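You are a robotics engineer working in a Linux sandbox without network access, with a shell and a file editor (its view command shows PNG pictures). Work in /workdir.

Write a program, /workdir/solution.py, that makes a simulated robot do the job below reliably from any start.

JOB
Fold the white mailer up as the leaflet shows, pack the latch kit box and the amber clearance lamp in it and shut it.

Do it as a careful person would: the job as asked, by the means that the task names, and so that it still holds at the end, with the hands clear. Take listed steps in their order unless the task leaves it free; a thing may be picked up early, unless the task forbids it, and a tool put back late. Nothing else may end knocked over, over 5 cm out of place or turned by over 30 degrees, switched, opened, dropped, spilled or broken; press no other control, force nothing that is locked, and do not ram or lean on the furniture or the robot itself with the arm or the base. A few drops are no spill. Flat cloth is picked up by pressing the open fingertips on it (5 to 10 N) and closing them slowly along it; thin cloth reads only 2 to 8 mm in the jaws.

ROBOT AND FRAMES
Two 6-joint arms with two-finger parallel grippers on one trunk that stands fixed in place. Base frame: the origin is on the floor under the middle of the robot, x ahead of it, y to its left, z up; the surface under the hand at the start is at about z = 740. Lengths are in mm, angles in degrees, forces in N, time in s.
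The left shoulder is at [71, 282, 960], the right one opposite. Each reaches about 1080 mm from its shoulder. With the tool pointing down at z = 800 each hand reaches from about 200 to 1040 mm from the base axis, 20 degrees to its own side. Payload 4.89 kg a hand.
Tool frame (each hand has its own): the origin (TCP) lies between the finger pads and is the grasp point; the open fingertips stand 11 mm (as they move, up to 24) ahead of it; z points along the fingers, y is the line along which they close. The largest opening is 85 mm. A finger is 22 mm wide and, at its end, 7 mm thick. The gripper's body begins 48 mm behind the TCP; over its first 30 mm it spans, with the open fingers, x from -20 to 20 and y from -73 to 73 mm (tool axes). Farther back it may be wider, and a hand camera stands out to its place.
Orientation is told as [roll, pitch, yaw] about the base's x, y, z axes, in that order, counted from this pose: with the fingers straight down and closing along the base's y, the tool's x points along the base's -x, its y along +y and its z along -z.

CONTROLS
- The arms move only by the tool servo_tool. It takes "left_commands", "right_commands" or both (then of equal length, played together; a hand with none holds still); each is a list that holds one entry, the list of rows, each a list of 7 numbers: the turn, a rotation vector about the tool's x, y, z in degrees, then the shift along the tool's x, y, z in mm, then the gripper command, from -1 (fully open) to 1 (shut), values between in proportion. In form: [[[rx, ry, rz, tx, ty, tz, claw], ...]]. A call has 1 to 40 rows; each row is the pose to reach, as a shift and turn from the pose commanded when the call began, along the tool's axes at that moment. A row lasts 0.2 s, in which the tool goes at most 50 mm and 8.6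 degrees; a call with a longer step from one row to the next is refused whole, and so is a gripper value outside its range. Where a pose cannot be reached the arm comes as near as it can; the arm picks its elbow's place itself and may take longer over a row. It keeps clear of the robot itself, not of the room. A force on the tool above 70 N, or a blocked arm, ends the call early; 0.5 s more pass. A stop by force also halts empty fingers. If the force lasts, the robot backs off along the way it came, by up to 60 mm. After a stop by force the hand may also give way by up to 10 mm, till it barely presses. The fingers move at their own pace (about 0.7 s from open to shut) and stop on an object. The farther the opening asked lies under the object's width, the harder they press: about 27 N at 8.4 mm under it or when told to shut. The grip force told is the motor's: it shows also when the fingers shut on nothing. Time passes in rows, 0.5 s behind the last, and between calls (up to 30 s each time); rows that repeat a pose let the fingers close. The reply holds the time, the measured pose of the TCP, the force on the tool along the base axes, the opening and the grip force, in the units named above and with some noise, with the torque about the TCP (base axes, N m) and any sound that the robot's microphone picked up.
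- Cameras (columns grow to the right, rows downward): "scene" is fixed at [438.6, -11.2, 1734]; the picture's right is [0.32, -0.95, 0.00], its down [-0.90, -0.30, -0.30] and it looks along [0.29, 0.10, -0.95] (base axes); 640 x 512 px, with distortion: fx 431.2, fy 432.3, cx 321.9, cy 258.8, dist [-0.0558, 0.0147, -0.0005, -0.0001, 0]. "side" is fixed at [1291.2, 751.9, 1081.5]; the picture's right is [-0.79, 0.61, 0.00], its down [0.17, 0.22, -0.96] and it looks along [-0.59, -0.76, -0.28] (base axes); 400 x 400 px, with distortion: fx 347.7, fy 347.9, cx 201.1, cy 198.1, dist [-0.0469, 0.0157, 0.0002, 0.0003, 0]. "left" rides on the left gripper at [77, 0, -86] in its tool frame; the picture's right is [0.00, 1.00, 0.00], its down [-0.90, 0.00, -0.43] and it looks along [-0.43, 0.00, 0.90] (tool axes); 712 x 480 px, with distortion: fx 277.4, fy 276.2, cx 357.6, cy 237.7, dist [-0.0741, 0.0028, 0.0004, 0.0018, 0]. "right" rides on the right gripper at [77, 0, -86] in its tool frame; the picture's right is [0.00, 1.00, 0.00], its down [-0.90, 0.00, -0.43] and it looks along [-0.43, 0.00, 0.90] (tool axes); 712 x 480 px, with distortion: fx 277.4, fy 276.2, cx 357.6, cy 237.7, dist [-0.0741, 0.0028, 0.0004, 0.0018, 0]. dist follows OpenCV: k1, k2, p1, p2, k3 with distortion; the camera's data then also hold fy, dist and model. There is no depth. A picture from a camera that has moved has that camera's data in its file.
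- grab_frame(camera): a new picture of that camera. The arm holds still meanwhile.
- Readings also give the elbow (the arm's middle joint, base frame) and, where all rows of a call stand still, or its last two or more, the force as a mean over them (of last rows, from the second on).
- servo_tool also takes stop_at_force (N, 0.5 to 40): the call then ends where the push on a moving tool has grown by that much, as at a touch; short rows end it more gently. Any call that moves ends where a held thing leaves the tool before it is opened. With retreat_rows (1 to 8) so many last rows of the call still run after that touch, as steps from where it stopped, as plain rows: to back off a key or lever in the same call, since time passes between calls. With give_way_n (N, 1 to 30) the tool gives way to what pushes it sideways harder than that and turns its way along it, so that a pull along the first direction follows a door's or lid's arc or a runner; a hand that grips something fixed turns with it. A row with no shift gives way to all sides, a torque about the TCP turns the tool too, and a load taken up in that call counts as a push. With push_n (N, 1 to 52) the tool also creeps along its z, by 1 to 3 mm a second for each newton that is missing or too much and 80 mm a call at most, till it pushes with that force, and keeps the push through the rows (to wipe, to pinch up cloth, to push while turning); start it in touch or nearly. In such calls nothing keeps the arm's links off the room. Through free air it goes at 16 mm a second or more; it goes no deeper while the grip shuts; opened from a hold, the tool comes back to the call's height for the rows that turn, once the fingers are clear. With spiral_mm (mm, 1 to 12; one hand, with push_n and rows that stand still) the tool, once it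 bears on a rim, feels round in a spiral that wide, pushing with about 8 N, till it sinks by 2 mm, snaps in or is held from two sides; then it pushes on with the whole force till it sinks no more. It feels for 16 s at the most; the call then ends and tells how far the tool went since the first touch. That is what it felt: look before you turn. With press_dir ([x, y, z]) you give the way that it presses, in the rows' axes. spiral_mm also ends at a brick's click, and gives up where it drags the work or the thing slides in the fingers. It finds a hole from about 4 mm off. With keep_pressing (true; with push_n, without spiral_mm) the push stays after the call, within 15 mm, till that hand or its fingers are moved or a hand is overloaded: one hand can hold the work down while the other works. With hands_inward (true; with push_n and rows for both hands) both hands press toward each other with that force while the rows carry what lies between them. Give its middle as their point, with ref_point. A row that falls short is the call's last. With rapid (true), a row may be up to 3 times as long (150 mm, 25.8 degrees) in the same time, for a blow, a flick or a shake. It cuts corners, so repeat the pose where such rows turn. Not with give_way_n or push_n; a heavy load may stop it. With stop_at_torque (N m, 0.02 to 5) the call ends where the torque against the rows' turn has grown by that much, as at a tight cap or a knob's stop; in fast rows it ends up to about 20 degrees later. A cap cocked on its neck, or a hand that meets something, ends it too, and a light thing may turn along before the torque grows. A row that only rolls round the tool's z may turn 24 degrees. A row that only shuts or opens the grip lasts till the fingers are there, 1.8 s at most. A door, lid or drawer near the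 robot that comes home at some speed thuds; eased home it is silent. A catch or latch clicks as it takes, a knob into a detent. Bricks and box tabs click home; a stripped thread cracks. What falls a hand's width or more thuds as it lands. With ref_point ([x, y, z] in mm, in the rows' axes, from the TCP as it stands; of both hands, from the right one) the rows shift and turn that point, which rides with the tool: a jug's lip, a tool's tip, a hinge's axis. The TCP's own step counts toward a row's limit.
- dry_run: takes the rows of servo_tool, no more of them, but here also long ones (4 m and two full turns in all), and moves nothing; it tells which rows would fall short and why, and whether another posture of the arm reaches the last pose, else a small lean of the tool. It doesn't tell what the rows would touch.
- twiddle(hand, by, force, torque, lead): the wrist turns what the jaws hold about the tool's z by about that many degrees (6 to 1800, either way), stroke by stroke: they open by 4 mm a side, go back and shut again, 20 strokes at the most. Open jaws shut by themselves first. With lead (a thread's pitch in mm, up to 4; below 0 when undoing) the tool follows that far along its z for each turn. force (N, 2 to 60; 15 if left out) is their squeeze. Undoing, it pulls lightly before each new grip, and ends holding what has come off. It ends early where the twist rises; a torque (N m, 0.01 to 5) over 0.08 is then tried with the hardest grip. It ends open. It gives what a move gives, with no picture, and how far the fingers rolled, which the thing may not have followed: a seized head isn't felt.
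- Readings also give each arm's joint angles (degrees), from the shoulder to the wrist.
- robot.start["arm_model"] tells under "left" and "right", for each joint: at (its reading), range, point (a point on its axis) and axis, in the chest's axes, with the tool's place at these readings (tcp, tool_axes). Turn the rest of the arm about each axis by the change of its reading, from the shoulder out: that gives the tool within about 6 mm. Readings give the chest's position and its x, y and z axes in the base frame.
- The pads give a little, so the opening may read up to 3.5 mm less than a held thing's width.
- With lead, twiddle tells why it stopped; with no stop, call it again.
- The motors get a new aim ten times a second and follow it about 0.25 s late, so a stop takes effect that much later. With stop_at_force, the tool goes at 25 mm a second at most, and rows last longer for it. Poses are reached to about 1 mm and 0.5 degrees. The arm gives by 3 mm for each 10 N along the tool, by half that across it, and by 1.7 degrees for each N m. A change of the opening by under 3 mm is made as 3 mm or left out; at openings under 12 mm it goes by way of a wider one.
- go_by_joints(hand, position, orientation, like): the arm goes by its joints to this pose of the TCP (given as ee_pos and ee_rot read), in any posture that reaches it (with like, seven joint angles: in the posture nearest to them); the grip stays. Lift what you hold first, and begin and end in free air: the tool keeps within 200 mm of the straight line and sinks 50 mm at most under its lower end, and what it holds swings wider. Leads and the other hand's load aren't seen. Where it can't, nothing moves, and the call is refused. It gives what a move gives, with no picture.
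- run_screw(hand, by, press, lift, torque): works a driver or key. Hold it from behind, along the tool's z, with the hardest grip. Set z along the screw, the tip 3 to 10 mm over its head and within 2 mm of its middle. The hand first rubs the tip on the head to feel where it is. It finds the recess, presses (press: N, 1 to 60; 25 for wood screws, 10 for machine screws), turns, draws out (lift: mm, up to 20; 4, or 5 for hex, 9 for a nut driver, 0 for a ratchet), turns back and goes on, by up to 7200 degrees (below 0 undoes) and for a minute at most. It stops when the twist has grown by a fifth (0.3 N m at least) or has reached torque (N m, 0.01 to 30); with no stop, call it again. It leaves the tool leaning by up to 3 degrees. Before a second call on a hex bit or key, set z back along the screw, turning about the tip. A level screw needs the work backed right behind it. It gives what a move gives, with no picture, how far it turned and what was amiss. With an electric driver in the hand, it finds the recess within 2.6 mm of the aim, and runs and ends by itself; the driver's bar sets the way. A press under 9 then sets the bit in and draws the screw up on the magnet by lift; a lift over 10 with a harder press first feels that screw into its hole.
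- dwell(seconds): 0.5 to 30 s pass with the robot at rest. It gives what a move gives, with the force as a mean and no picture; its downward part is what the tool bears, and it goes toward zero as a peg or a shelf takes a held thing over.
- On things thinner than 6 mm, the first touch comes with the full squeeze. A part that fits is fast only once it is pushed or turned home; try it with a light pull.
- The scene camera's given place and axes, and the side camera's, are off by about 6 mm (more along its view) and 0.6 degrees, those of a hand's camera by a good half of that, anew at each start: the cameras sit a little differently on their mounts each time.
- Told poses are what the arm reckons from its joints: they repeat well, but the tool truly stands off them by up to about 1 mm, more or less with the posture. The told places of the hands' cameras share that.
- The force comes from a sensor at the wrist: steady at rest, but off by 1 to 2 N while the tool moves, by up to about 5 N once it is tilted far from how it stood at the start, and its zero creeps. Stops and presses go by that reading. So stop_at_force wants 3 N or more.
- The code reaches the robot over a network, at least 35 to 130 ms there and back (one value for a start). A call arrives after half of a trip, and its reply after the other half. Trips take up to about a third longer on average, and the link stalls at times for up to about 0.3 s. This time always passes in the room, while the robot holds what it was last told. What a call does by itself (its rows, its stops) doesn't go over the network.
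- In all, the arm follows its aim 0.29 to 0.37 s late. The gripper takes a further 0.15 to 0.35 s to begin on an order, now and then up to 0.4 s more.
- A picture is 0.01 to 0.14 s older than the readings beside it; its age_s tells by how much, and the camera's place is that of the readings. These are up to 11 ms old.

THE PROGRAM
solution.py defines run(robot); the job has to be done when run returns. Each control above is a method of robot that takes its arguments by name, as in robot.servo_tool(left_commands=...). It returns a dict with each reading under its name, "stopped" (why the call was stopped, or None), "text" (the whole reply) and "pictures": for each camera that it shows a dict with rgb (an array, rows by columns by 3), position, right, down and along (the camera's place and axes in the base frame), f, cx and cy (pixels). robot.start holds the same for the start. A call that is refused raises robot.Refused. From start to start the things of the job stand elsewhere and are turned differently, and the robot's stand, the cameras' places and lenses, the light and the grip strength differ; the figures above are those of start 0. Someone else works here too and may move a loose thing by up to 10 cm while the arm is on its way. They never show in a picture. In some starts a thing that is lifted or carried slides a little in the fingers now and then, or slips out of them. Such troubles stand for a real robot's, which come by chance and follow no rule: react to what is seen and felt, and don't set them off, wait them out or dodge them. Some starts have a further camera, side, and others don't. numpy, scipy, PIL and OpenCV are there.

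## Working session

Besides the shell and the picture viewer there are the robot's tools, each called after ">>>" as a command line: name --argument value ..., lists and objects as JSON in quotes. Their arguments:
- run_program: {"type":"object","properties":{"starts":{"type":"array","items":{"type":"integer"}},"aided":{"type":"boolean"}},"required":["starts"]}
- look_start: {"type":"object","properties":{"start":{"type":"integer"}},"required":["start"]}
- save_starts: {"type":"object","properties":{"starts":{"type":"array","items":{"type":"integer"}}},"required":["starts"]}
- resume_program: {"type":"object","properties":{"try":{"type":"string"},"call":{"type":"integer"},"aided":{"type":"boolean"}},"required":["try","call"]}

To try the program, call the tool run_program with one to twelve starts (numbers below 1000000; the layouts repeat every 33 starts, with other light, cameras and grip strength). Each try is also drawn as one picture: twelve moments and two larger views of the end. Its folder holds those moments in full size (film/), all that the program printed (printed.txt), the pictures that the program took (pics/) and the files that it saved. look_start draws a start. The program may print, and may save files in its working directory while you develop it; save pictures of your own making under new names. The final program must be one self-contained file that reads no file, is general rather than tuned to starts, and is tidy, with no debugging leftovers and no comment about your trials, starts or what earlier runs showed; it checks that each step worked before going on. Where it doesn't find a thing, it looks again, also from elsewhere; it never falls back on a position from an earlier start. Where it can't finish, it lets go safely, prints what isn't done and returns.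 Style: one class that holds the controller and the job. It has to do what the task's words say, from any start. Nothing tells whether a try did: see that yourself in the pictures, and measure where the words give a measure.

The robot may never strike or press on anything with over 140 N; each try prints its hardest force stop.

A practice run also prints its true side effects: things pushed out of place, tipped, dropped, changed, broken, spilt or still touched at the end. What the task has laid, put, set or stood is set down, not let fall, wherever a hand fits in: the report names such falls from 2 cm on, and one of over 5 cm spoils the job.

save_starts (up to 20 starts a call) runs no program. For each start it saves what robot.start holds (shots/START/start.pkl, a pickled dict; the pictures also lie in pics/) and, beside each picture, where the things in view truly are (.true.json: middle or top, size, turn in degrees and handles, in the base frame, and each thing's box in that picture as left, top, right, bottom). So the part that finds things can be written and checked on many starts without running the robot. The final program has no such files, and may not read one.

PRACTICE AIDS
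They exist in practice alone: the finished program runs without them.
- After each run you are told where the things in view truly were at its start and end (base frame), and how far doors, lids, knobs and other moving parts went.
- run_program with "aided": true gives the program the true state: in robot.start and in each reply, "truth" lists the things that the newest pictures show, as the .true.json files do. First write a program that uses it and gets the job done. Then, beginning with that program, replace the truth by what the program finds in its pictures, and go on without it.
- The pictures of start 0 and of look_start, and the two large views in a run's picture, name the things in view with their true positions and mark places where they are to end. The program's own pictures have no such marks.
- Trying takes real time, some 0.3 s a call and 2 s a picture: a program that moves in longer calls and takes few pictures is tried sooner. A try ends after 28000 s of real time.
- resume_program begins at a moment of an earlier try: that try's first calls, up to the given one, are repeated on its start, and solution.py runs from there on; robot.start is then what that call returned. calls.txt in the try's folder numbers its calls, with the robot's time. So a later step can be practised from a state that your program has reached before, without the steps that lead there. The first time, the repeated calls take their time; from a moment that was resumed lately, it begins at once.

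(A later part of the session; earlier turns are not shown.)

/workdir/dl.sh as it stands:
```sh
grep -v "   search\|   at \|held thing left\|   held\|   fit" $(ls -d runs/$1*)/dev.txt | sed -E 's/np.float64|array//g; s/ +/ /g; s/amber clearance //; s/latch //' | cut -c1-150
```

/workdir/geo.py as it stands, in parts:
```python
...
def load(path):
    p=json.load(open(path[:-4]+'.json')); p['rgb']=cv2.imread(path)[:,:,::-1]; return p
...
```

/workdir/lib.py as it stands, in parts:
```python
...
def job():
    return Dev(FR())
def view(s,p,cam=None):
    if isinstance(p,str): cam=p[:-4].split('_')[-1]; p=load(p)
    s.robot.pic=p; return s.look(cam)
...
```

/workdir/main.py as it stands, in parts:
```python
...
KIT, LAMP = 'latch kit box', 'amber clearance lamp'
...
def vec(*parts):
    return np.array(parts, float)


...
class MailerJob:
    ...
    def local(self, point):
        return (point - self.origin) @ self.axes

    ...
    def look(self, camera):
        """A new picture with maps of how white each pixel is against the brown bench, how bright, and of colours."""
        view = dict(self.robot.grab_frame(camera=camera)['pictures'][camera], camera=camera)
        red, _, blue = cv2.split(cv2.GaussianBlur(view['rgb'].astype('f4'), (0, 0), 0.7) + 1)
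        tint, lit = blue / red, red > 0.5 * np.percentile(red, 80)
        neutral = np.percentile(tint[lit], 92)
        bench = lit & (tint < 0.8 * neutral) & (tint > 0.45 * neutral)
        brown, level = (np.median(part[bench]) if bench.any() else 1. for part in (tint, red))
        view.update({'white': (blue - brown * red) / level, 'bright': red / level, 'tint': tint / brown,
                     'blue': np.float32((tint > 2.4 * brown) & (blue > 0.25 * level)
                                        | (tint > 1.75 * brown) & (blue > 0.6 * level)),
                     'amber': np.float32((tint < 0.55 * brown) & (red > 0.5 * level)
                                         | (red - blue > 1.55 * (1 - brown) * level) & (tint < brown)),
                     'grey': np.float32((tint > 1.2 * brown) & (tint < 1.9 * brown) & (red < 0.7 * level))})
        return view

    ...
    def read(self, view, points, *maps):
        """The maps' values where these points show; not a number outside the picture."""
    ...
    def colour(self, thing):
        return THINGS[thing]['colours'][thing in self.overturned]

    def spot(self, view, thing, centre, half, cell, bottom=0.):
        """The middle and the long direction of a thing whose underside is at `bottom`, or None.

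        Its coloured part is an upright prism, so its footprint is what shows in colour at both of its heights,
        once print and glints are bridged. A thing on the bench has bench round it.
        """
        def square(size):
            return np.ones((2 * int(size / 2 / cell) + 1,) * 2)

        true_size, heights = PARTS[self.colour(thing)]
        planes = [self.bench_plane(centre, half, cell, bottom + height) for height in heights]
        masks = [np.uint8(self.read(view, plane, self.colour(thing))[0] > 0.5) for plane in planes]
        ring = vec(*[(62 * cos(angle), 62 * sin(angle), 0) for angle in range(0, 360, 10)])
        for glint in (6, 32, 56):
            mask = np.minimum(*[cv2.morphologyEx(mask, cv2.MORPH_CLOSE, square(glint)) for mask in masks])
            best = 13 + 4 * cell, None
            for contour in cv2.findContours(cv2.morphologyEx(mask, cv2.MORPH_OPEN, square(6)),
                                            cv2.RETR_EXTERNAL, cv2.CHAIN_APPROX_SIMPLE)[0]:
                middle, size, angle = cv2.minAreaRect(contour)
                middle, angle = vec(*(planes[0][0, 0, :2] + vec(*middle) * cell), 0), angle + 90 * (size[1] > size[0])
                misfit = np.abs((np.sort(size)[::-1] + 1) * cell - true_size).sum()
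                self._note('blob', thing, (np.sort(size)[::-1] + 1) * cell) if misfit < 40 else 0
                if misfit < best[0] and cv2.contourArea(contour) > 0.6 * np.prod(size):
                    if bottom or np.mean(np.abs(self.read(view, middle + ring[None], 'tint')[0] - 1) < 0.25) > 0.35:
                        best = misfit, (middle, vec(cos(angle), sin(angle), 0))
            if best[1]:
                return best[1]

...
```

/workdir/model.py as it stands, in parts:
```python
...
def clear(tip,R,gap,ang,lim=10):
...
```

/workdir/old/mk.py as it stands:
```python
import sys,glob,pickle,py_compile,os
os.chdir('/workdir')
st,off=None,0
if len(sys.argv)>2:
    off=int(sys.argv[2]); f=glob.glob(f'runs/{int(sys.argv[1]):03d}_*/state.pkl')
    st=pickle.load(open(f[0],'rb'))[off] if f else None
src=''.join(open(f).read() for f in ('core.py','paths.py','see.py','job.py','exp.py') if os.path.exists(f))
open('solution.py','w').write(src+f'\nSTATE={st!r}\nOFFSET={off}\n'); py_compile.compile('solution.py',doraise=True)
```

```bash
cd /workdir && sh dl.sh 110; ls runs/110_start6302/pics | wc -l; cat mont.py
```

```text
== pack the lamp #658 t=1044
 seen lamp None true (([160.8, -3. , 8.7]), (88.8), 180)
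 seen lamp None true (([161.2, -3. , 8.7]), (88.8), 180)
Trouble: the lamp is not to be seen
 trouble l [-407.3 -325.4 259.5] F[ 0.6 -0.3 0.8] g0.0 r [ 439.7 -170.1 259.2] F[-0.8 -0.9 -0.3] g0.0 
 FAILED pack ('lamp',)
 seen lamp None true (([160.8, -3.1, 8.7]), (88.7), 180)
 seen lamp None true (([161.2, -3.2, 8.7]), (88.7), 180)
 on top r [161.9 -22.3 20.8] F[ 0.1 -2.6 8.2] g0.0 
 dragged r [ 165.3 -241.7 20.8] F[0.7 1.7 8.9] g0.0 
 seen lamp (([ 164.1, -223.3]), (90.0)) true (([ 164.4, -222.7, 8.7]), (88.7), 180)
 seen lamp (([ 164.6, -221.8]), (90.0)) true (([ 164.4, -222.7, 8.7]), (88.7), 180)
 grip r [ 165.2 -222.3 6.1] F[-0.1 -0.2 -0.1] g36.0 
 overhang 42
 down r [23.5 3.1 12.3] F[-0.4 0.2 0.5] g36.0 
 seen lamp None true (([23.7, 2.4, 11.7]), (89.7), 180)
 seen lamp None true (([23.9, 2.4, 11.7]), (89.7), 180)
 FAILED pack ('lamp',)
 seen lamp None true (([23.7, 2.5, 11.7]), (89.7), 180)
 seen lamp None true (([23.9, 2.3, 11.7]), (89.8), 180)
Trouble: the lamp is not to be seen
 trouble l [-407. -325.5 259.7] F[ 0.3 -0.7 0.7] g0.0 r [ 439.7 -169.6 259. ] F[-0.7 -1.1 0.2] g0.0 
 FAILED pack ('lamp',)
 seen lamp None true (([23.5, 2.6, 11.7]), (89.8), 180)
 seen lamp None true (([23.8, 2.5, 11.7]), (89.7), 180)
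Trouble: the lamp is not to be seen
 trouble l [-407.9 -325.3 259.4] F[ 0.5 -0.6 0.4] g0.0 r [ 439.4 -170.2 259.2] F[-0.1 -1.4 0.3] g0.0 
 FAILED pack ('lamp',)
 seen lamp None true (([23.8, 2.4, 11.7]), (89.8), 180)
 seen lamp None true (([24. , 2.4, 11.7]), (89.8), 180)
Trouble: the lamp is not to be seen
 trouble l [-407.2 -326.2 258.8] F[ 0.3 -0.7 1.1] g0.0 r [ 439.4 -169.7 260.4] F[-1.2 -0.8 0.7] g0.0 
 FAILED pack ('lamp',)
 seen lamp None true (([23.6, 2.5, 11.7]), (89.7), 180)
 seen lamp None true (([23.8, 2.4, 11.7]), (89.8), 180)
Trouble: the lamp is not to be seen
 trouble l [-407.3 -325.7 259.1] F[ 0.4 -0.8 1.1] g0.0 r [ 439.1 -170. 259.3] F[-0.9 0.2 -0.7] g0.0 
 FAILED pack ('lamp',)
Not done: pack the lamp
== END #838 t=1233
202
import sys,cv2,numpy as np,glob
# mont.py run out cols scale pattern-or-names
r,_,n=sys.argv[1].partition('/'); run=glob.glob(f'/workdir/runs/{int(r):03d}_*{n and "start"+n}')[0]; cols=int(sys.argv[2]); sc=float(sys.argv[3])
fs=sorted(glob.glob(run+'/pics/*.png')); fs=[f for f in fs if '/000_' not in f]
sel=sys.argv[4] if len(sys.argv)>4 else ':'
if sel=='film': fs=sorted(glob.glob(run+'/film/*.png'))
elif ':' in sel: fs=eval(f'fs[{sel}]')
else: fs=[fs[int(k)] for k in sel.split(',')]
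ims=[]
for f in fs:
    im=cv2.imread(f)
    if 'side' in f: im=cv2.resize(im[110:330,40:366],(712,480),interpolation=cv2.INTER_CUBIC)
    if 'scene' in f and len(sys.argv)>5:
        x,y=map(int,sys.argv[5].split(',')); im=cv2.resize(im[y-100:y+100,x-148:x+148],(712,480),interpolation=cv2.INTER_CUBIC)
    c=np.zeros((480,712,3),'u1'); im=im[:480,:712]; c[:im.shape[0],:im.shape[1]]=im
    c=cv2.resize(c,None,fx=sc,fy=sc,interpolation=cv2.INTER_AREA); cv2.putText(c,f.split('/')[-1][:-4],(5,18),0,.6,(0,0,255),2); ims.append(c)
while len(ims)%cols: ims.append(ims[0]*0)
cv2.imwrite('/workdir/v/a.png',np.vstack([np.hstack(ims[i:i+cols]) for i in range(0,len(ims),cols)]))
```

```bash
cd /workdir && cat runs/110_start6302/calls.txt | sed -n '655,790p' | awk '{printf "%s:%s ", $1, substr($4,1,4)}'; echo; ls runs/110_start6302/pics/*.png | sed 's/.*\///' | tr '\n' ' '
```

```text
655:grab 656:grab 657:grab 658:serv 659:serv 660:serv 661:grab 662:serv 663:serv 664:grab 665:grab 666:grab 667:serv 668:grab 669:grab 670:grab 671:serv 672:grab 673:grab 674:grab 675:serv 676:grab 677:grab 678:grab 679:serv 680:grab 681:grab 682:grab 683:serv 684:serv 685:serv 686:grab 687:serv 688:serv 689:grab 690:grab 691:grab 692:serv 693:grab 694:grab 695:grab 696:serv 697:grab 698:serv 699:dry_ 700:serv 701:serv 702:serv 703:serv 704:serv 705:serv 706:serv 707:serv 708:serv 709:serv 710:grab 711:dry_ 712:serv 713:grab 714:dry_ 715:serv 716:serv 717:serv 718:serv 719:serv 720:grab 721:grab 722:grab 723:serv 724:serv 725:serv 726:serv 727:serv 728:serv 729:grab 730:grab 731:grab 732:serv 733:grab 734:grab 735:grab 736:serv 737:serv 738:grab 739:grab 740:grab 741:serv 742:grab 743:grab 744:grab 745:serv 746:grab 747:grab 748:serv 749:dry_ 750:serv 751:grab 752:grab 753:grab 754:grab 755:serv 756:grab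 757:grab 758:grab 759:serv 760:grab 761:grab 762:grab 763:serv 764:serv 765:serv 766:grab 767:serv 768:serv 769:grab 770:grab 771:grab 772:serv 773:grab 774:grab 775:grab 776:serv 777:grab 778:grab 779:grab 780:serv 781:grab 782:grab 783:grab 784:serv 785:grab 786:grab 787:grab 788:serv 789:serv 790:serv 
718_scene.png 721_left.png 722_right.png 723_scene.png 725_left.png 726_right.png 727_scene.png 729_scene.png 730_left.png 731_right.png 733_scene.png 734_left.png 735_right.png 737_scene.png 738_left.png 739_right.png 743_scene.png 746_left.png 747_right.png 748_scene.png 750_left.png 751_right.png 752_scene.png 754_scene.png 767_right.png 770_right.png 777_left.png 778_right.png 779_scene.png 786_left.png 787_right.png 788_scene.png 790_left.png 791_right.png 792_scene.png 795_left.png 796_right.png 797_scene.png 799_left.png 800_right.png 801_scene.png 803_scene.png 804_left.png 808_right.png 809_scene.png 810_left.png 811_right.png 813_scene.png 814_left.png 815_right.png 817_scene.png 818_left.png 819_right.png 823_scene.png 826_left.png 827_right.png 828_scene.png 830_left.png 831_right.png 832_scene.png 834_scene.png 835_left.png 836_right.png 838_scene.png 839_left.png 840_right.png 842_scene.png 843_left.png 844_right.png 848_scene.png 851_left.png 852_right.png 853_scene.png 855_left.png 856_right.png 857_scene.png 859_scene.png 860_left.png 861_right.png 863_scene.png 864_left.png 865_right.png 867_scene.png 868_left.png 869_right.png 873_scene.png 876_left.png 877_right.png 878_scene.png 880_left.png 881_right.png 882_scene.png 884_scene.png 885_left.png 886_right.png 888_scene.png 889_left.png 890_right.png 892_scene.png 893_left.png 894_right.png 
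```

```bash
cd /workdir && python3 -c "
import cv2,numpy as np
d='runs/110_start6302/pics/'
ims=[cv2.imread(d+n+'.png') for n in ('770_right','778_right','787_right','791_right')]
cv2.imwrite('v/a.png',np.vstack([np.hstack(ims[:2]),np.hstack(ims[2:])]))
"
```

```text
(no output)
```

View /workdir/v/a.png

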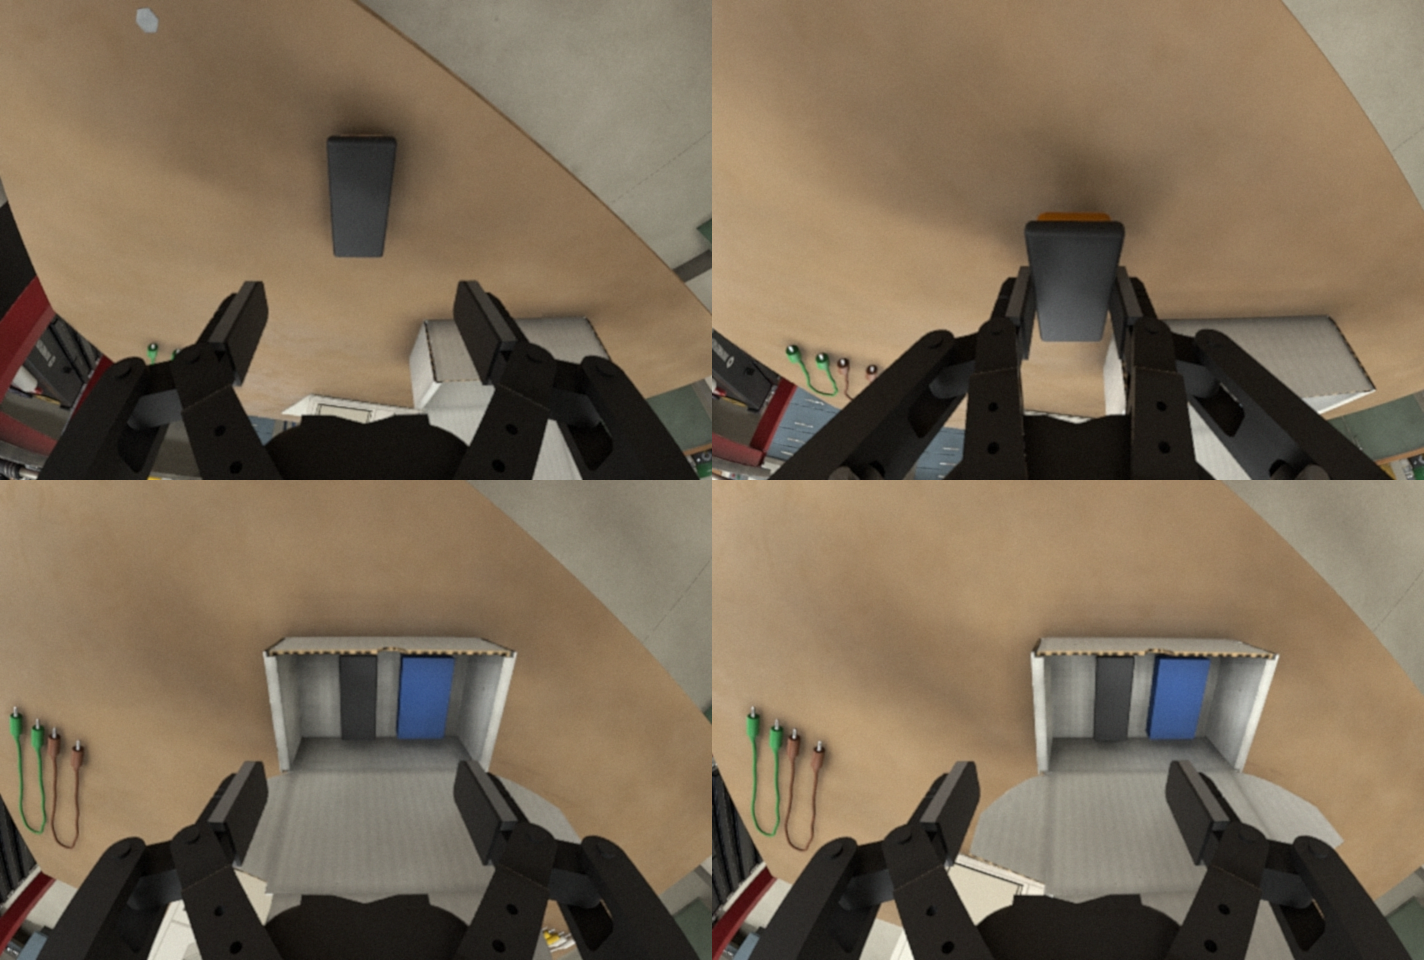

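```bash
cd /workdir && python3 -c "
import cv2,numpy as np
d='runs/110_start6302/pics/'
out=[]
for n in ('770_right','778_right','787_right','791_right','767_right','754_scene'):
    rgb=cv2.imread(d+n+'.png')[...,::-1]
    red,_,blue=cv2.split(cv2.GaussianBlur(rgb.astype('f4'),(0,0),0.7)+1)
    tint, lit = blue / red, red > 0.5 * np.percentile(red, 80)
    neutral = np.percentile(tint[lit], 92)
    bench = lit & (tint < 0.8 * neutral) & (tint > 0.45 * neutral)
    brown, level = (np.median(part[bench]) for part in (tint, red))
    g=(tint>1.2*brown)&(tint<1.9*brown)
    im=np.zeros_like(rgb)
    for t,c in ((0.7,(80,80,80)),(0.6,(255,0,0)),(0.5,(0,255,0)),(0.45,(0,255,255)),(0.4,(0,0,255))):
        im[g&(red<t*level)]=c
    c=np.zeros((480,712,3),'u1'); im=im[:480,:712]; c[:im.shape[0],:im.shape[1]]=im
    out.append(c)
cv2.imwrite('v/a.png',cv2.resize(np.vstack([np.hstack(out[:2]),np.hstack(out[2:4]),np.hstack(out[4:])]),None,fx=.8,fy=.8))
"
```

```text
(no output)
```

View /workdir/v/a.png

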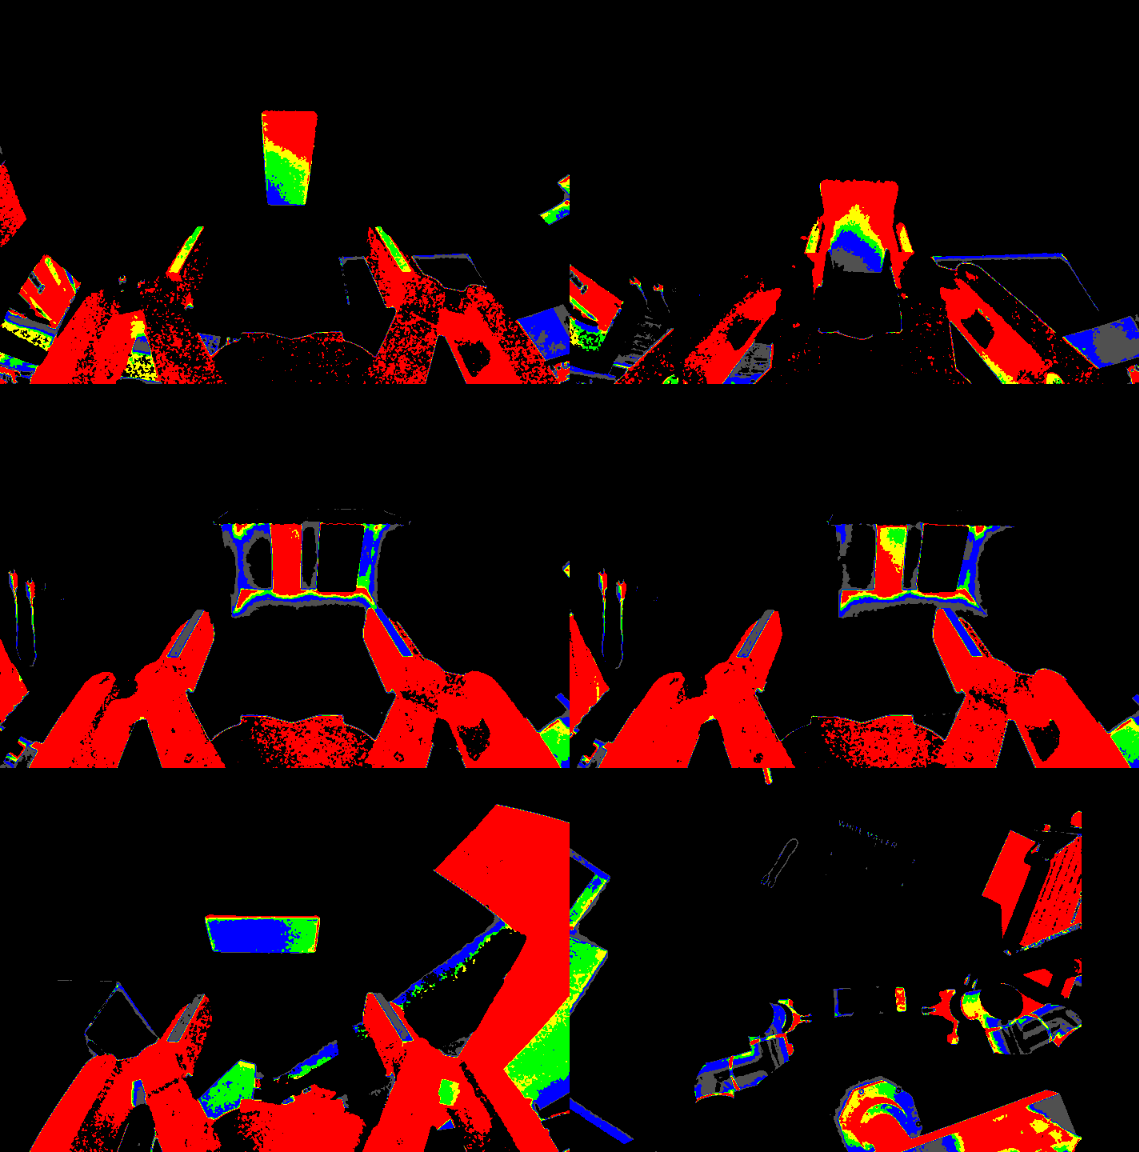

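```bash
cd /workdir && ls *.py *.sh; ls shots | wc -l; for f in t_spot.py tspot.py t_things.py; do [ -f $f ] && { echo "## $f"; cat $f; }; done; cat runs/110_start6302/pics/787_right.json | head -c 600
```

```text
base.py
bench.py
brief.sh
dev.py
dl.sh
drop.sh
edge.py
fake.py
geo.py
kin.py
leaf.py
lib.py
lk.sh
main.py
main_048.py
mk.py
mk.sh
model.py
mont.py
prof.py
resid.py
rolls.py
scan2.py
scans.py
show.py
solution.py
st.py
st2.py
sweep.py
t1.py
t10.py
t11.py
t12.py
t13.py
t14.py
t2.py
t3.py
t4.py
t5.py
t6.py
t7.py
t8.py
t9.py
x1.py
x2.py
x3.py
x4.py
x5.py
x6.py
x7.py
x8.py
x_arc.py
x_base.py
x_drop.py
x_edge.py
x_far.py
x_lock.py
x_near.py
x_see.py
x_see2.py
x_slide.py
x_tmp.py
zoom.py
33
{"position": [567.0, 6.0, 1006.6], "right": [0.2354, 0.9719, 0.005], "down": [0.8749, -0.2142, 0.4343], "along": [0.4232, -0.0979, -0.9008], "f": 277.4, "cx": 357.6, "cy": 237.7, "fy": 276.2, "dist": [-0.0741, 0.0028, 0.0004, 0.0018, 0], "model": "radial", "age_s": 0.039}
```

```bash
cd /workdir && grep -l "\.spot(" t*.py; for f in $(grep -l "\.spot(" t*.py | tail -2); do echo "## $f"; cat $f; done; cat lib.py | head -40
```

```text
t11.py
t12.py
t4.py
t5.py
t9.py
## t5.py
from lib import *
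ims=[]
for k,cam,th in ((18,'scene',KIT),(14,'right',LAMP)):
    f=glob.glob(f'shots/{k}/pics/*{cam}.png')[0]; s=job(); v=view(s,f); s.spot(v,th,s.local(BENCH),560,2.)
    im=v['rgb'][:480,:,::-1].copy(); m=cv2.morphologyEx(v[th][:480],cv2.MORPH_GRADIENT,np.ones((2,2)))>0; im[m]=(0,255,0); ims.append(im)
cv2.imwrite('v/a.png',np.hstack(ims))
for k in range(0,33,2):
    f=glob.glob(f'shots/{k}/pics/*scene.png')[0]; s=job(); v=view(s,f)
    T={t['name']:t for t in json.load(open(f[:-4]+'.true.json'))}
    with __import__('contextlib').redirect_stdout(None): r=s.spot(v,KIT,s.local(vec(*T[KIT]['centre'])),100,2.)
    P=s.bench_plane(r[0],16,2,18) if r else None
    if r: t,b=s.read(v,P,'tint','bright'); print(k,np.percentile(t,[20,50,80]),np.round(np.percentile(b,[20,50,80]),2).tolist(),end=' | ')
    else: print(k,'none')
## t9.py
from lib import *
import sys,collections
from multiprocessing import Pool
cv2.setNumThreads(1)
L=pickle.load(open('spots.pkl','rb'))
def one(e):
    kind,thing,f,tip=e; s=job(); s.origin,s.yaw=vec(0,0,740),0.; v=view(s,f); t=s.local(tip); N=[]
    s._note=lambda *a:N.append(a[2])
    r=s.spot(v,thing,t*(1,1,0),{'pick':170,'held':70,'in':120}[kind],1.,{'pick':0,'held':t[2]-7,'in':2.8}[kind])
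    mis=[np.abs(n-THINGS[thing]['size']).sum() for n in N]
    return kind,thing,f,r and np.linalg.norm((r[0]-t)[:2]),len(mis),min(mis,default=99),r and N[int(np.argmin(mis))]
with Pool(8) as P: res=P.map(one,L)
G=collections.defaultdict(list)
for r in res: G[r[:2]].append(r)
for k,g in sorted(G.items()):
    ok=[r for r in g if r[3] is not None]; m=np.array([r[5] for r in ok]); sz=np.array([r[6] for r in ok])
    print(k,len(g),'missed',len(g)-len(ok),'misfit med %.1f p90 %.1f max %.1f'%(np.median(m),np.percentile(m,90),m.max()),'size',np.median(sz,0),sz.min(0),sz.max(0),'off med %.1f max %.1f'%(np.median([r[3] for r in ok]),max(r[3] for r in ok)))
    for r in g:
        if r[3] is None or r[5]>12 or (k[0]=='held' and r[3]>6): print('     ',r[2][5:],r[3] and round(r[3],1),r[4],round(r[5],1),r[6])
"""offline use of main.py's vision"""
import pickle,glob,json,numpy as np,cv2
from geo import load,start,truth
STATE=None;OFFSET=0;FIRST=LAST=None;LOOK=LENIENT=False;VERBOSE=True;TRIES=9
exec(open('/workdir/main.py').read()+open('/workdir/dev.py').read())
class FR:
    start=start(0); Refused=ValueError; _n=1
    def grab_frame(s,camera): return {'pictures':{camera:s.pic}}
def job():
    return Dev(FR())
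def view(s,p,cam=None):
    if isinstance(p,str): cam=p[:-4].split('_')[-1]; p=load(p)
    s.robot.pic=p; return s.look(cam)
def pix(s,v,P):
    h,w=v['rgb'].shape[:2]; U,V=np.meshgrid(np.arange(w,dtype='f4'),np.arange(h,dtype='f4'))
    u,vv=s.read(dict(v,U=U,V=V),P[None],'U','V'); return np.c_[u[0],vv[0]]
def draw(s,v,folds=None,reach=2,k=1.3):
    im=cv2.resize(np.ascontiguousarray(v['rgb'][:480,:,::-1]),None,fx=k,fy=k)
    found=s.match(v,folds or s.folds,reach)[0][1]
    read=s.read; every=[]
    s.read=lambda v,P,*m:(every.append(P[:,25]),read(v,P,*m))[1]; s.match(v,folds or s.folds,reach); del s.read
    for P,col in ((every[0] if every else [],(0,0,255)),(found,(0,255,0))):
      if len(P):
        for q in pix(s,v,P):
          if np.isfinite(q).all(): cv2.circle(im,tuple(np.int32((q+.5)*k*16-8)),16,col,-1,cv2.LINE_AA,4)
    c=np.zeros((int(480*k),int(712*k)+1,3),'u1'); c[:im.shape[0],:im.shape[1]]=im[:c.shape[0],:c.shape[1]]; return c
def sheet(ims,cols,f='/workdir/v/a.png'):
    ims=list(ims)
    while len(ims)%cols: ims.append(ims[0]*0)
    cv2.imwrite(f,np.vstack([np.hstack(ims[i:i+cols]) for i in range(0,len(ims),cols)]))
```

```bash
cd /workdir && cp main.py old/main_110.py && python3 - <<'E'
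import re
s=open('main.py').read()
s=s.replace("""                     'grey': np.float32((tint > 1.2 * brown) & (tint < 1.9 * brown) & (red < 0.7 * level))})""",
"""                     'grey': np.float32(((tint > 1.2 * brown) & (tint < 1.9 * brown)) * (1.2 - red / level))})""")
s=s.replace("""        once print and glints are bridged. A thing on the bench has bench round it.
""","""        once print and glints are bridged. A thing on the bench has bench round it; in the mailer there is shade.
""")
s=s.replace("""        masks = [np.uint8(self.read(view, plane, self.colour(thing))[0] > 0.5) for plane in planes]
""","""        least, speck = (0.73, 14) if bottom else (0.5, 6)
        masks = [np.uint8(self.read(view, plane, self.colour(thing))[0] > least) for plane in planes]
""")
s=s.replace("cv2.MORPH_OPEN, square(6))","cv2.MORPH_OPEN, square(speck))")
open('main.py','w').write(s)
E
cat > t15.py <<'E'
from lib import *
import sys,collections
S=pickle.load(open('runs/110_start6302/state.pkl','rb'))
for n in ('787_right','791_right','796_right','800_right'):
    s=job(); s.__dict__.update(pickle.loads(S['END'][2])); s.overturned={LAMP}
    v=view(s,f'runs/110_start6302/pics/{n}.png')
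    print(n,s.spot(v,LAMP,0*X,120,1.,2.8),s.spot(v,KIT,0*X,120,1.,2.8))
ns={}; exec(open('old/main_110.py').read(),ns); Old=ns['MailerJob']
L=[e for e in pickle.load(open('spots.pkl','rb')) if e[0]=='in']
print(len(L))
for kind,thing,f,tip in L:
    s=job(); s.origin,s.yaw=vec(0,0,740),-105.; v=view(s,f); t=s.local(tip); N=[]
    s._note=lambda *a:N.append(a[2])
    r=s.spot(v,thing,t*(1,1,0),120,1.,2.8); n1=N[-1:] ; N.clear()
    r0=Old.spot(s,v,thing,t*(1,1,0),120,1.,2.8)
    d=r and r0 and np.linalg.norm(r[0]-r0[0])
    if d is None or d>0.8: print(f,thing,r,r0,n1,N[-1:])
E
python3 t15.py
```

```text
   blob amber clearance lamp [97. 36.]
   blob latch kit box [82. 48.]
787_right (array([23.5,  8. ,  0. ]), array([0., 1., 0.])) (array([-42.5,   4.5,   0. ]), array([0., 1., 0.]))
   blob amber clearance lamp [97. 34.]
   blob latch kit box [81. 48.]
791_right (array([23.5,  9. ,  0. ]), array([0., 1., 0.])) (array([-42.5,   4. ,   0. ]), array([0., 1., 0.]))
   blob amber clearance lamp [96. 35.]
   blob latch kit box [82. 48.]
796_right (array([24. ,  8.5,  0. ]), array([0., 1., 0.])) (array([-42.5,   3.5,   0. ]), array([0., 1., 0.]))
   blob amber clearance lamp [96. 35.]
   blob latch kit box [82. 48.]
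800_right (array([24. ,  8.5,  0. ]), array([0., 1., 0.])) (array([-42.5,   4.5,   0. ]), array([0., 1., 0.]))
96
runs/048_start30/pics/451_left.png latch kit box None None [] []
runs/061_start14/pics/523_right.png amber clearance lamp None None [] []
runs/061_start17/pics/474_left.png latch kit box (array([-228.2,  654.4,    0. ]), array([0., 1., 0.])) (array([-227.7,  655.4,    0. ]), array([0., 1., 0.])) [array([82., 50.])] [array([84., 51.])]
runs/068_start511/pics/461_left.png latch kit box None None [] []
runs/068_start60/pics/453_left.png latch kit box None None [] []
runs/068_start60/pics/483_left.png latch kit box None None [] []
runs/068_start60/pics/513_left.png latch kit box None None [] []
```

```bash
cd /workdir && python3 mk.py 110 "pack the amber" at=END
```

```text
resume 110_start6302 838 pack the amber clearance lamp
```

>>> resume_program --try "110_start6302" --call 838 --aided true

```text
start 6302: the program ran to its end; ended at 1491 s after 129 calls; force stops 0; side effects: none; picture: runs/111_start6302/film.png
truly, at the start (base frame, mm): white mailer middle [727.0, 160.0, 741.0], turned -120.0 degrees; latch kit box middle [988.0, 311.0, 749.0], turned -121.0 degrees; white mailer inside top [731.0, 158.0, 743.0], turned -120.0 degrees; amber clearance lamp middle [503.0, -124.0, 749.0], turned -121.0 degrees; white mailer right inner wall middle [629.0, -7.0, 741.0], turned to 0.0 degrees (shut 90.0, open 0.0); white mailer right wall top middle [647.0, 22.0, 741.0], turned to 0.0 degrees (shut 90.0, open 0.0); white mailer right outer wall middle [664.0, 52.0, 741.0], turned to -0.0 degrees (shut 90.0, open 0.0); white mailer front wall middle [654.0, 203.0, 741.0], turned to 0.0 degrees (shut 90.0, open 0.0); white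 mailer right back ear middle [742.0, 19.0, 741.0], turned to 0.0 degrees (shut 90.0, open 0.0); white mailer left front ear middle [712.0, 301.0, 741.0], turned to -0.0 degrees (shut 90.0, open 0.0); white mailer right front ear middle [597.0, 104.0, 741.0], turned to -0.0 degrees (shut 90.0, open 0.0); white mailer right lid wing middle [821.0, -16.0, 741.0], turned to 0.0 degrees (shut 90.0, open 0.0); brown bullet plug middle [656.0, -372.0, 746.0], turned 45.0 degrees; brown bullet plug middle [634.0, -395.0, 746.0], turned 45.0 degrees; white mailer left outer wall middle [790.0, 268.0, 741.0], turned to -0.0 degrees (shut 90.0, open 0.0); green bullet plug middle [617.0, -411.0, 746.0], turned 45.0 degrees
truly, at the end (base frame, mm): white mailer middle [669.0, 11.0, 741.0], turned -105.0 degrees; green bullet plug middle [595.0, -434.0, 746.0], turned 45.0 degrees; green bullet plug middle [617.0, -411.0, 746.0], turned 45.0 degrees; brown bullet plug middle [634.0, -395.0, 746.0], turned 45.0 degrees; brown bullet plug middle [656.0, -372.0, 746.0], turned 45.0 degrees; green test lead middle [696.0, -512.0, 742.0]; brown test lead middle [734.0, -473.0, 742.0]; white mailer right wall top middle [646.0, -76.0, 804.0], turned to 92.6 degrees (shut 90.0, open 0.0)
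truly, parts that move: white mailer right inner wall turns from 90 (shut) to 0 (open) degrees: 0 at the start, 0 to 86.8 on the way, 86.8 at the end; white mailer right wall top turns from 90 (shut) to 0 (open) degrees: 0 at the start, 0 to 92.8 on the way, 92.6 at the end; white mailer right outer wall turns from 90 (shut) to 0 (open) degrees: -0 at the start, -0 to 90.4 on the way, 89.6 at the end; white mailer front wall turns from 90 (shut) to 0 (open) degrees: 0 at the start, 0 to 89.7 on the way, 89.3 at the end; white mailer right back ear turns from 90 (shut) to 0 (open) degrees: 0 at the start, 0 to 89.5 on the way, 89.5 at the end; white mailer left front ear turns from 90 (shut) to 0 (open) degrees: -0 at the start, -0 to 89.5 on the way, 89.5 at the end; white mailer right front ear turns from 90 (shut) to 0 (open) degrees: -0 at the start, -0 to 89.5 on the way, 89.5 at the end; white mailer right lid wing turns from 90 (shut) to 0 (open) degrees: 0 at the start, 0 to 158.8 on the way, 93.7 at the end
The mailer is folded, packed and shut.
```

```bash
cd /workdir && sh dl.sh 111 | tail -50; python3 mk.py final && awk 'length>120' solution.py; wc -l solution.py; grep -n "_log\|_note\|self\._" solution.py; python3 -m pyflakes solution.py 2>&1 | head; cp solution.py old/solution_112.py; cp main.py old/main_112.py
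```

```text
== pack the lamp #838 t=1234
 seen lamp (([23.5, 8.5]), (90.0)) true (([23.7, 2.4, 11.7]), (89.7), 180)
== fold the right wing #847 t=1245
 over l [-95.4 -13.5 61.9] F[-1.6 -4. 22.8] g51.6 r [ 43.7 32.1 114.2] F[ 0.1 -0.7 0.6] g0.0 
 scan right wing: 92.5 lead 21 true 93.9 
== fold the left wing #872 t=1284
 over l [-44. 33.7 113.5] F[ 0.6 -1.1 1.8] g0.0 r [ 94.6 -13.7 63.6] F[ 3.5 -2.6 22. ] g51.6 
 scan left wing: 92.5 lead 7 true 95.1 
== bend the tuck flap #897 t=1330
 pinched l [-35.8 71. 193.5] F[-0.5 -1.9 1.2] g2.9 r [ 95.3 -13.9 63.5] F[ 2.5 -2.5 21.8] g51.6 
 over l [-35.9 62.2 174.2] F[ 0.7 -2.1 5.6] g2.9 r [ 95. -13.5 63.1] F[ 1.8 -1.1 20.6] g51.6 
 scan tuck flap: 50.0 lead 46 true 49.3 Lwing=95.0/91
 lean -8.2 48.3 -8.0
== fold the tuck flap #910 t=1374
 over l [-16.4 15.6 153.3] F[-0.4 -2.2 4.1] g0.0 r [ 96.7 -13.6 62.8] F[ 1.9 -1. 19.5] g51.6 
 scan tuck flap: 70.0 lead 45 true 69.5 Lwing=95.0/92
 lean -8.4 69.5 -7.9
== shut the lid #920 t=1404
 down l [-16. 57.4 160.7] F[-1. -2. 4.] g60.5 r [ 95.7 -12.8 62.5] F[ 4.3 0.5 22.1] g52.1 
 narrow l [-15.7 58.2 161.7] F[-0.6 -0.9 4.7] g25.9 r [ 95.7 -12.8 62.4] F[ 4. 0.8 21.8] g52.1 
 in l [-15.4 -5.1 71.6] F[-1.3 1. 10.2] g78.0 r [ 95.5 -12.8 62.4] F[ 3.6 0.9 21.7] g52.1 
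 low l [-15.6 -17.3 64.5] F[ 0.1 -0.3 6.5] g85.7 r [ 95.5 -12.8 62.4] F[ 3.4 1.2 21.8] g52.1 
 pressed l [-18.5 -38.9 60.9] F[-1.2 -3.5 16.1] g0.0 r [ 95.6 -13.1 62.2] F[ 2.6 0.9 21.1] g52.1 
 scan lid: 92.0 lead 181 true 91.4 Bwall=91.0/88
The mailer is folded, packed and shut.
== END #960 t=1479
1248 solution.py
python3.13: No module named pyflakes
```

View /workdir/runs/111_start6302/film.png

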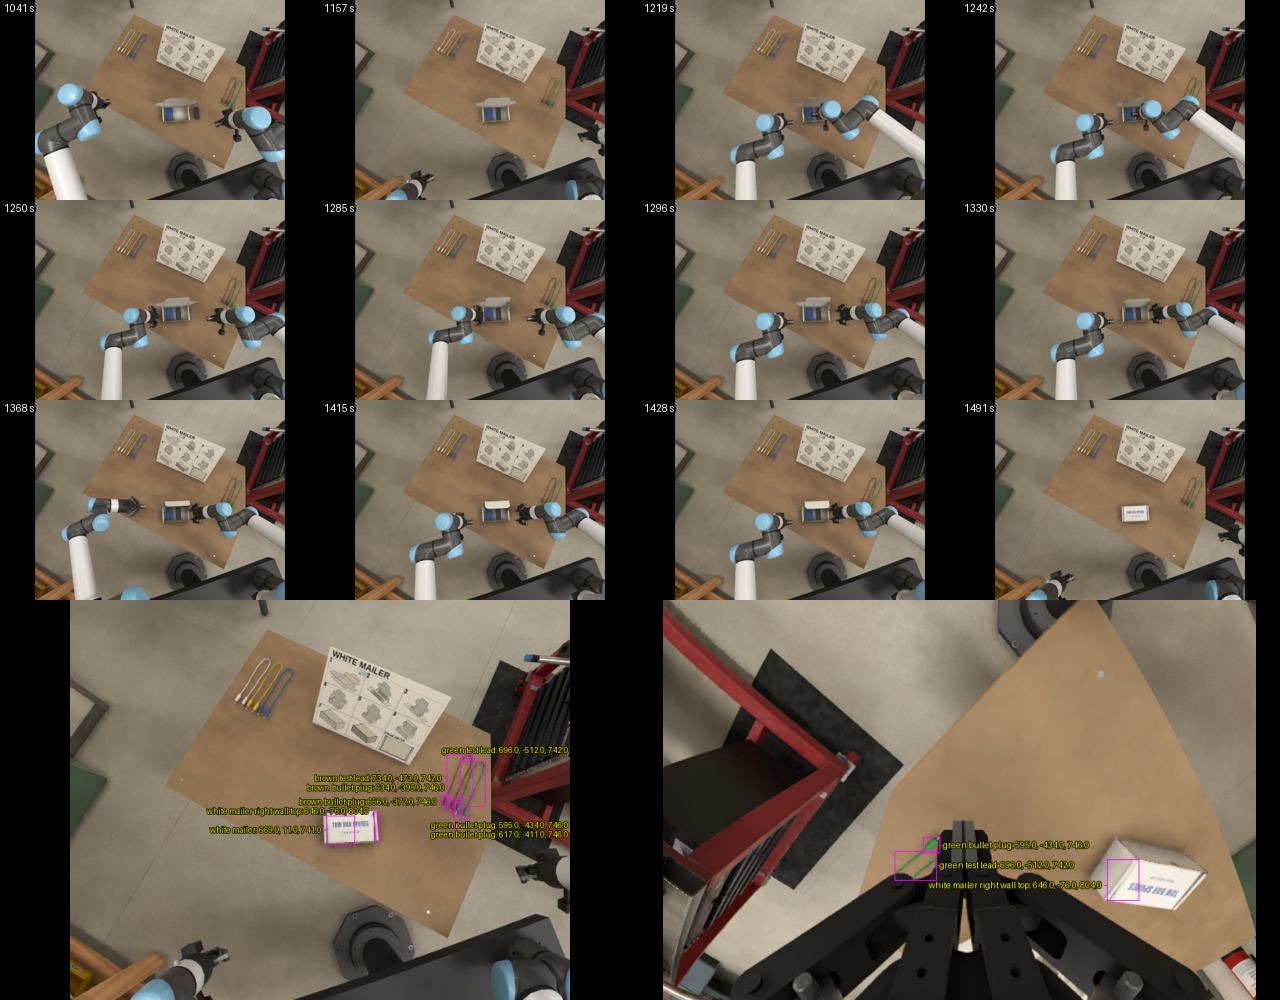

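>>> run_program --starts '[7029,7065,7101,7137,7173,7209,7245,7281,7317,7353,7389,7393]' --aided false

```text
start 7029: the program ran to its end; ended at 1105 s after 615 calls; force stops 0; side effects: none; picture: runs/112_start7029/film.png
truly, at the start (base frame, mm): white mailer middle [728.0, 112.0, 741.0], turned -115.0 degrees; latch kit box middle [972.0, 298.0, 749.0], turned -121.0 degrees; white mailer inside top [732.0, 110.0, 743.0], turned -115.0 degrees; amber clearance lamp middle [506.0, -120.0, 749.0], turned -150.0 degrees; white mailer right inner wall middle [645.0, -63.0, 741.0], turned to 0.0 degrees (shut 90.0, open 0.0); white mailer left front ear middle [701.0, 251.0, 741.0], turned to -0.0 degrees (shut 90.0, open 0.0); white mailer right wall top middle [660.0, -32.0, 741.0], turned to 0.0 degrees (shut 90.0, open 0.0); white mailer right outer wall middle [675.0, -1.0, 741.0], turned to -0.0 degrees (shut 90.0, open 0.0); white mailer right front ear middle [604.0, 45.0, 741.0], turned to -0.0 degrees (shut 90.0, open 0.0); white mailer front wall middle [651.0, 149.0, 741.0], turned to 0.0 degrees (shut 90.0, open 0.0); white mailer left outer wall middle [782.0, 225.0, 741.0], turned to -0.0 degrees (shut 90.0, open 0.0); white mailer left wall top middle [797.0, 257.0, 741.0], turned to 0.0 degrees (shut 90.0, open 0.0); white mailer right back ear middle [756.0, -27.0, 741.0], turned to 0.0 degrees (shut 90.0, open 0.0); white mailer left inner wall middle [812.0, 287.0, 741.0], turned to 0.0 degrees (shut 90.0, open 0.0); brown bullet plug middle [656.0, -372.0, 746.0], turned 45.0 degrees; brown bullet plug middle [634.0, -395.0, 746.0], turned 45.0 degrees
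truly, at the end (base frame, mm): white mailer middle [677.0, 13.0, 741.0], turned -106.0 degrees; latch kit box middle [691.0, 51.0, 752.0], turned 169.0 degrees; white mailer inside top [681.0, 12.0, 743.0], turned -106.0 degrees; amber clearance lamp middle [676.0, -13.0, 752.0], turned 164.0 degrees; green bullet plug middle [595.0, -434.0, 746.0], turned 45.0 degrees; green bullet plug middle [617.0, -411.0, 746.0], turned 45.0 degrees; brown bullet plug middle [634.0, -395.0, 746.0], turned 45.0 degrees; brown bullet plug middle [656.0, -372.0, 746.0], turned 45.0 degrees; green test lead middle [696.0, -512.0, 742.0]; brown test lead middle [734.0, -473.0, 742.0]
truly, parts that move: white mailer right inner wall turns from 90 (shut) to 0 (open) degrees: 0 at the start, 0 to 109.5 on the way, 86.2 at the end; white mailer left front ear turns from 90 (shut) to 0 (open) degrees: -0 at the start, -31.7 to 148.1 on the way, 89.5 at the end; white mailer right wall top turns from 90 (shut) to 0 (open) degrees: 0 at the start, 0 to 98.3 on the way, 93.1 at the end; white mailer right outer wall turns from 90 (shut) to 0 (open) degrees: -0 at the start, -0.1 to 90.4 on the way, 89.6 at the end; white mailer right front ear turns from 90 (shut) to 0 (open) degrees: -0 at the start, -31.7 to 145.6 on the way, 89.5 at the end; white mailer front wall turns from 90 (shut) to 0 (open) degrees: 0 at the start, 0 to 149.5 on the way, 89.4 at the end; white mailer left outer wall turns from 90 (shut) to 0 (open) degrees: -0 at the start, -0 to 90.4 on the way, 89.6 at the end; white mailer left wall top turns from 90 (shut) to 0 (open) degrees: 0 at the start, -0.8 to 98.9 on the way, 93.4 at the end
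Trouble: stopped in row 11 (left hand): the held thing left the tool; the commanded pose is now the measured one
The mailer is folded, packed and shut.

start 7065: the program ran to its end; ended at 1215 s after 695 calls; force stops 0; side effects: none; picture: runs/112_start7065/film.png
truly, at the start (base frame, mm): white mailer middle [728.0, 81.0, 741.0], turned -146.0 degrees; latch kit box middle [957.0, 312.0, 749.0], turned -142.0 degrees; white mailer inside top [731.0, 77.0, 743.0], turned -146.0 degrees; amber clearance lamp middle [496.0, -129.0, 749.0], turned -150.0 degrees; white mailer right lid wing middle [736.0, -119.0, 741.0], turned to 0.0 degrees (shut 90.0, open 0.0); brown bullet plug middle [656.0, -372.0, 746.0], turned 45.0 degrees; brown bullet plug middle [634.0, -395.0, 746.0], turned 45.0 degrees; white mailer right back ear middle [681.0, -53.0, 741.0], turned to 0.0 degrees (shut 90.0, open 0.0); white mailer left front ear middle [775.0, 214.0, 741.0], turned to -0.0 degrees (shut 90.0, open 0.0); green bullet plug middle [617.0, -411.0, 746.0], turned 45.0 degrees; white mailer right inner wall middle [568.0, -28.0, 741.0], turned to 0.0 degrees (shut 90.0, open 0.0); white mailer right wall top middle [596.0, -9.0, 741.0], turned to 0.0 degrees (shut 90.0, open 0.0); green bullet plug middle [595.0, -434.0, 746.0], turned 45.0 degrees; white mailer front wall middle [680.0, 151.0, 741.0], turned to 0.0 degrees (shut 90.0, open 0.0); white mailer right outer wall middle [625.0, 10.0, 741.0], turned to -0.0 degrees (shut 90.0, open 0.0); white mailer lid middle [823.0, -60.0, 741.0], turned to -0.0 degrees (shut 90.0, open 0.0)
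truly, at the end (base frame, mm): white mailer middle [680.0, 20.0, 741.0], turned -106.0 degrees; latch kit box middle [695.0, 60.0, 752.0], turned 163.0 degrees; white mailer inside top [684.0, 19.0, 743.0], turned -106.0 degrees; amber clearance lamp middle [678.0, -4.0, 752.0], turned 165.0 degrees; green bullet plug middle [595.0, -434.0, 746.0], turned 45.0 degrees; green bullet plug middle [617.0, -411.0, 746.0], turned 45.0 degrees; brown bullet plug middle [634.0, -395.0, 746.0], turned 45.0 degrees; brown bullet plug middle [656.0, -372.0, 746.0], turned 45.0 degrees; green test lead middle [696.0, -512.0, 742.0]; brown test lead middle [734.0, -473.0, 742.0]
truly, parts that move: white mailer right lid wing turns from 90 (shut) to 0 (open) degrees: 0 at the start, -0.2 to 159.1 on the way, 93.9 at the end; white mailer right back ear turns from 90 (shut) to 0 (open) degrees: 0 at the start, -52.9 to 148.9 on the way, 89.5 at the end; white mailer left front ear turns from 90 (shut) to 0 (open) degrees: -0 at the start, -29.1 to 146.5 on the way, 89.5 at the end; white mailer right inner wall turns from 90 (shut) to 0 (open) degrees: 0 at the start, 0 to 109.1 on the way, 86.4 at the end; white mailer right wall top turns from 90 (shut) to 0 (open) degrees: 0 at the start, 0 to 98.5 on the way, 92.9 at the end; white mailer front wall turns from 90 (shut) to 0 (open) degrees: 0 at the start, 0 to 148.9 on the way, 89.4 at the end; white mailer right outer wall turns from 90 (shut) to 0 (open) degrees: -0 at the start, -0 to 90.4 on the way, 89.6 at the end; white mailer lid turns from 90 (shut) to 0 (open) degrees: -0 at the start, -26.7 to 91.5 on the way, 91.5 at the end
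Trouble: stopped in row 6 (left hand): the held thing left the tool; the commanded pose is now the measured one
Trouble: the latch kit box is not between the fingers
The mailer is folded, packed and shut.

start 7101: the program ran to its end; ended at 1116 s after 621 calls; force stops 0; side effects: none; picture: runs/112_start7101/film.png
truly, at the start (base frame, mm): white mailer middle [778.0, 186.0, 741.0], turned -161.0 degrees; latch kit box middle [1086.0, 353.0, 749.0], turned -144.0 degrees; white mailer inside top [780.0, 182.0, 743.0], turned -161.0 degrees; amber clearance lamp middle [609.0, -19.0, 749.0], turned -142.0 degrees; white mailer right front ear middle [643.0, 229.0, 741.0], turned to -0.0 degrees (shut 90.0, open 0.0); white mailer front wall middle [751.0, 267.0, 741.0], turned to 0.0 degrees (shut 90.0, open 0.0); white mailer right lid wing middle [734.0, -9.0, 741.0], turned to 0.0 degrees (shut 90.0, open 0.0); white mailer right inner wall middle [595.0, 123.0, 741.0], turned to 0.0 degrees (shut 90.0, open 0.0); white mailer right back ear middle [698.0, 70.0, 741.0], turned to 0.0 degrees (shut 90.0, open 0.0); white mailer right wall top middle [627.0, 134.0, 741.0], turned to 0.0 degrees (shut 90.0, open 0.0); white mailer right outer wall middle [660.0, 145.0, 741.0], turned to -0.0 degrees (shut 90.0, open 0.0); white mailer left front ear middle [859.0, 303.0, 741.0], turned to -0.0 degrees (shut 90.0, open 0.0); brown bullet plug middle [727.0, -301.0, 746.0], turned 45.0 degrees; brown bullet plug middle [704.0, -324.0, 746.0], turned 45.0 degrees; white mailer lid middle [833.0, 26.0, 741.0], turned to -0.0 degrees (shut 90.0, open 0.0); green bullet plug middle [688.0, -340.0, 746.0], turned 45.0 degrees
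truly, at the end (base frame, mm): white mailer middle [674.0, 9.0, 741.0], turned -107.0 degrees; latch kit box middle [689.0, 46.0, 752.0], turned 162.0 degrees; white mailer inside top [677.0, 8.0, 743.0], turned -107.0 degrees; amber clearance lamp middle [671.0, -16.0, 752.0], turned 163.0 degrees; green bullet plug middle [665.0, -363.0, 746.0], turned 45.0 degrees; green bullet plug middle [688.0, -340.0, 746.0], turned 45.0 degrees; brown bullet plug middle [704.0, -324.0, 746.0], turned 45.0 degrees; brown bullet plug middle [727.0, -301.0, 746.0], turned 45.0 degrees; white mailer right wall top middle [647.0, -77.0, 804.0], turned to 93.1 degrees (shut 90.0, open 0.0)
truly, parts that move: white mailer right front ear turns from 90 (shut) to 0 (open) degrees: -0 at the start, -31.2 to 144.8 on the way, 89.5 at the end; white mailer front wall turns from 90 (shut) to 0 (open) degrees: 0 at the start, 0 to 149.4 on the way, 89.4 at the end; white mailer right lid wing turns from 90 (shut) to 0 (open) degrees: 0 at the start, -0.1 to 158.6 on the way, 93.6 at the end; white mailer right inner wall turns from 90 (shut) to 0 (open) degrees: 0 at the start, -0.1 to 106.1 on the way, 86.3 at the end; white mailer right back ear turns from 90 (shut) to 0 (open) degrees: 0 at the start, -48.6 to 147.4 on the way, 89.5 at the end; white mailer right wall top turns from 90 (shut) to 0 (open) degrees: 0 at the start, -0.1 to 98.1 on the way, 93.1 at the end; white mailer right outer wall turns from 90 (shut) to 0 (open) degrees: -0 at the start, -0 to 90.4 on the way, 89.6 at the end; white mailer left front ear turns from 90 (shut) to 0 (open) degrees: -0 at the start, -31.2 to 146.4 on the way, 89.5 at the end
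The mailer is folded, packed and shut.

start 7137: the program ran to its end; ended at 1098 s after 602 calls; force stops 0; side effects: none; picture: runs/112_start7137/film.png
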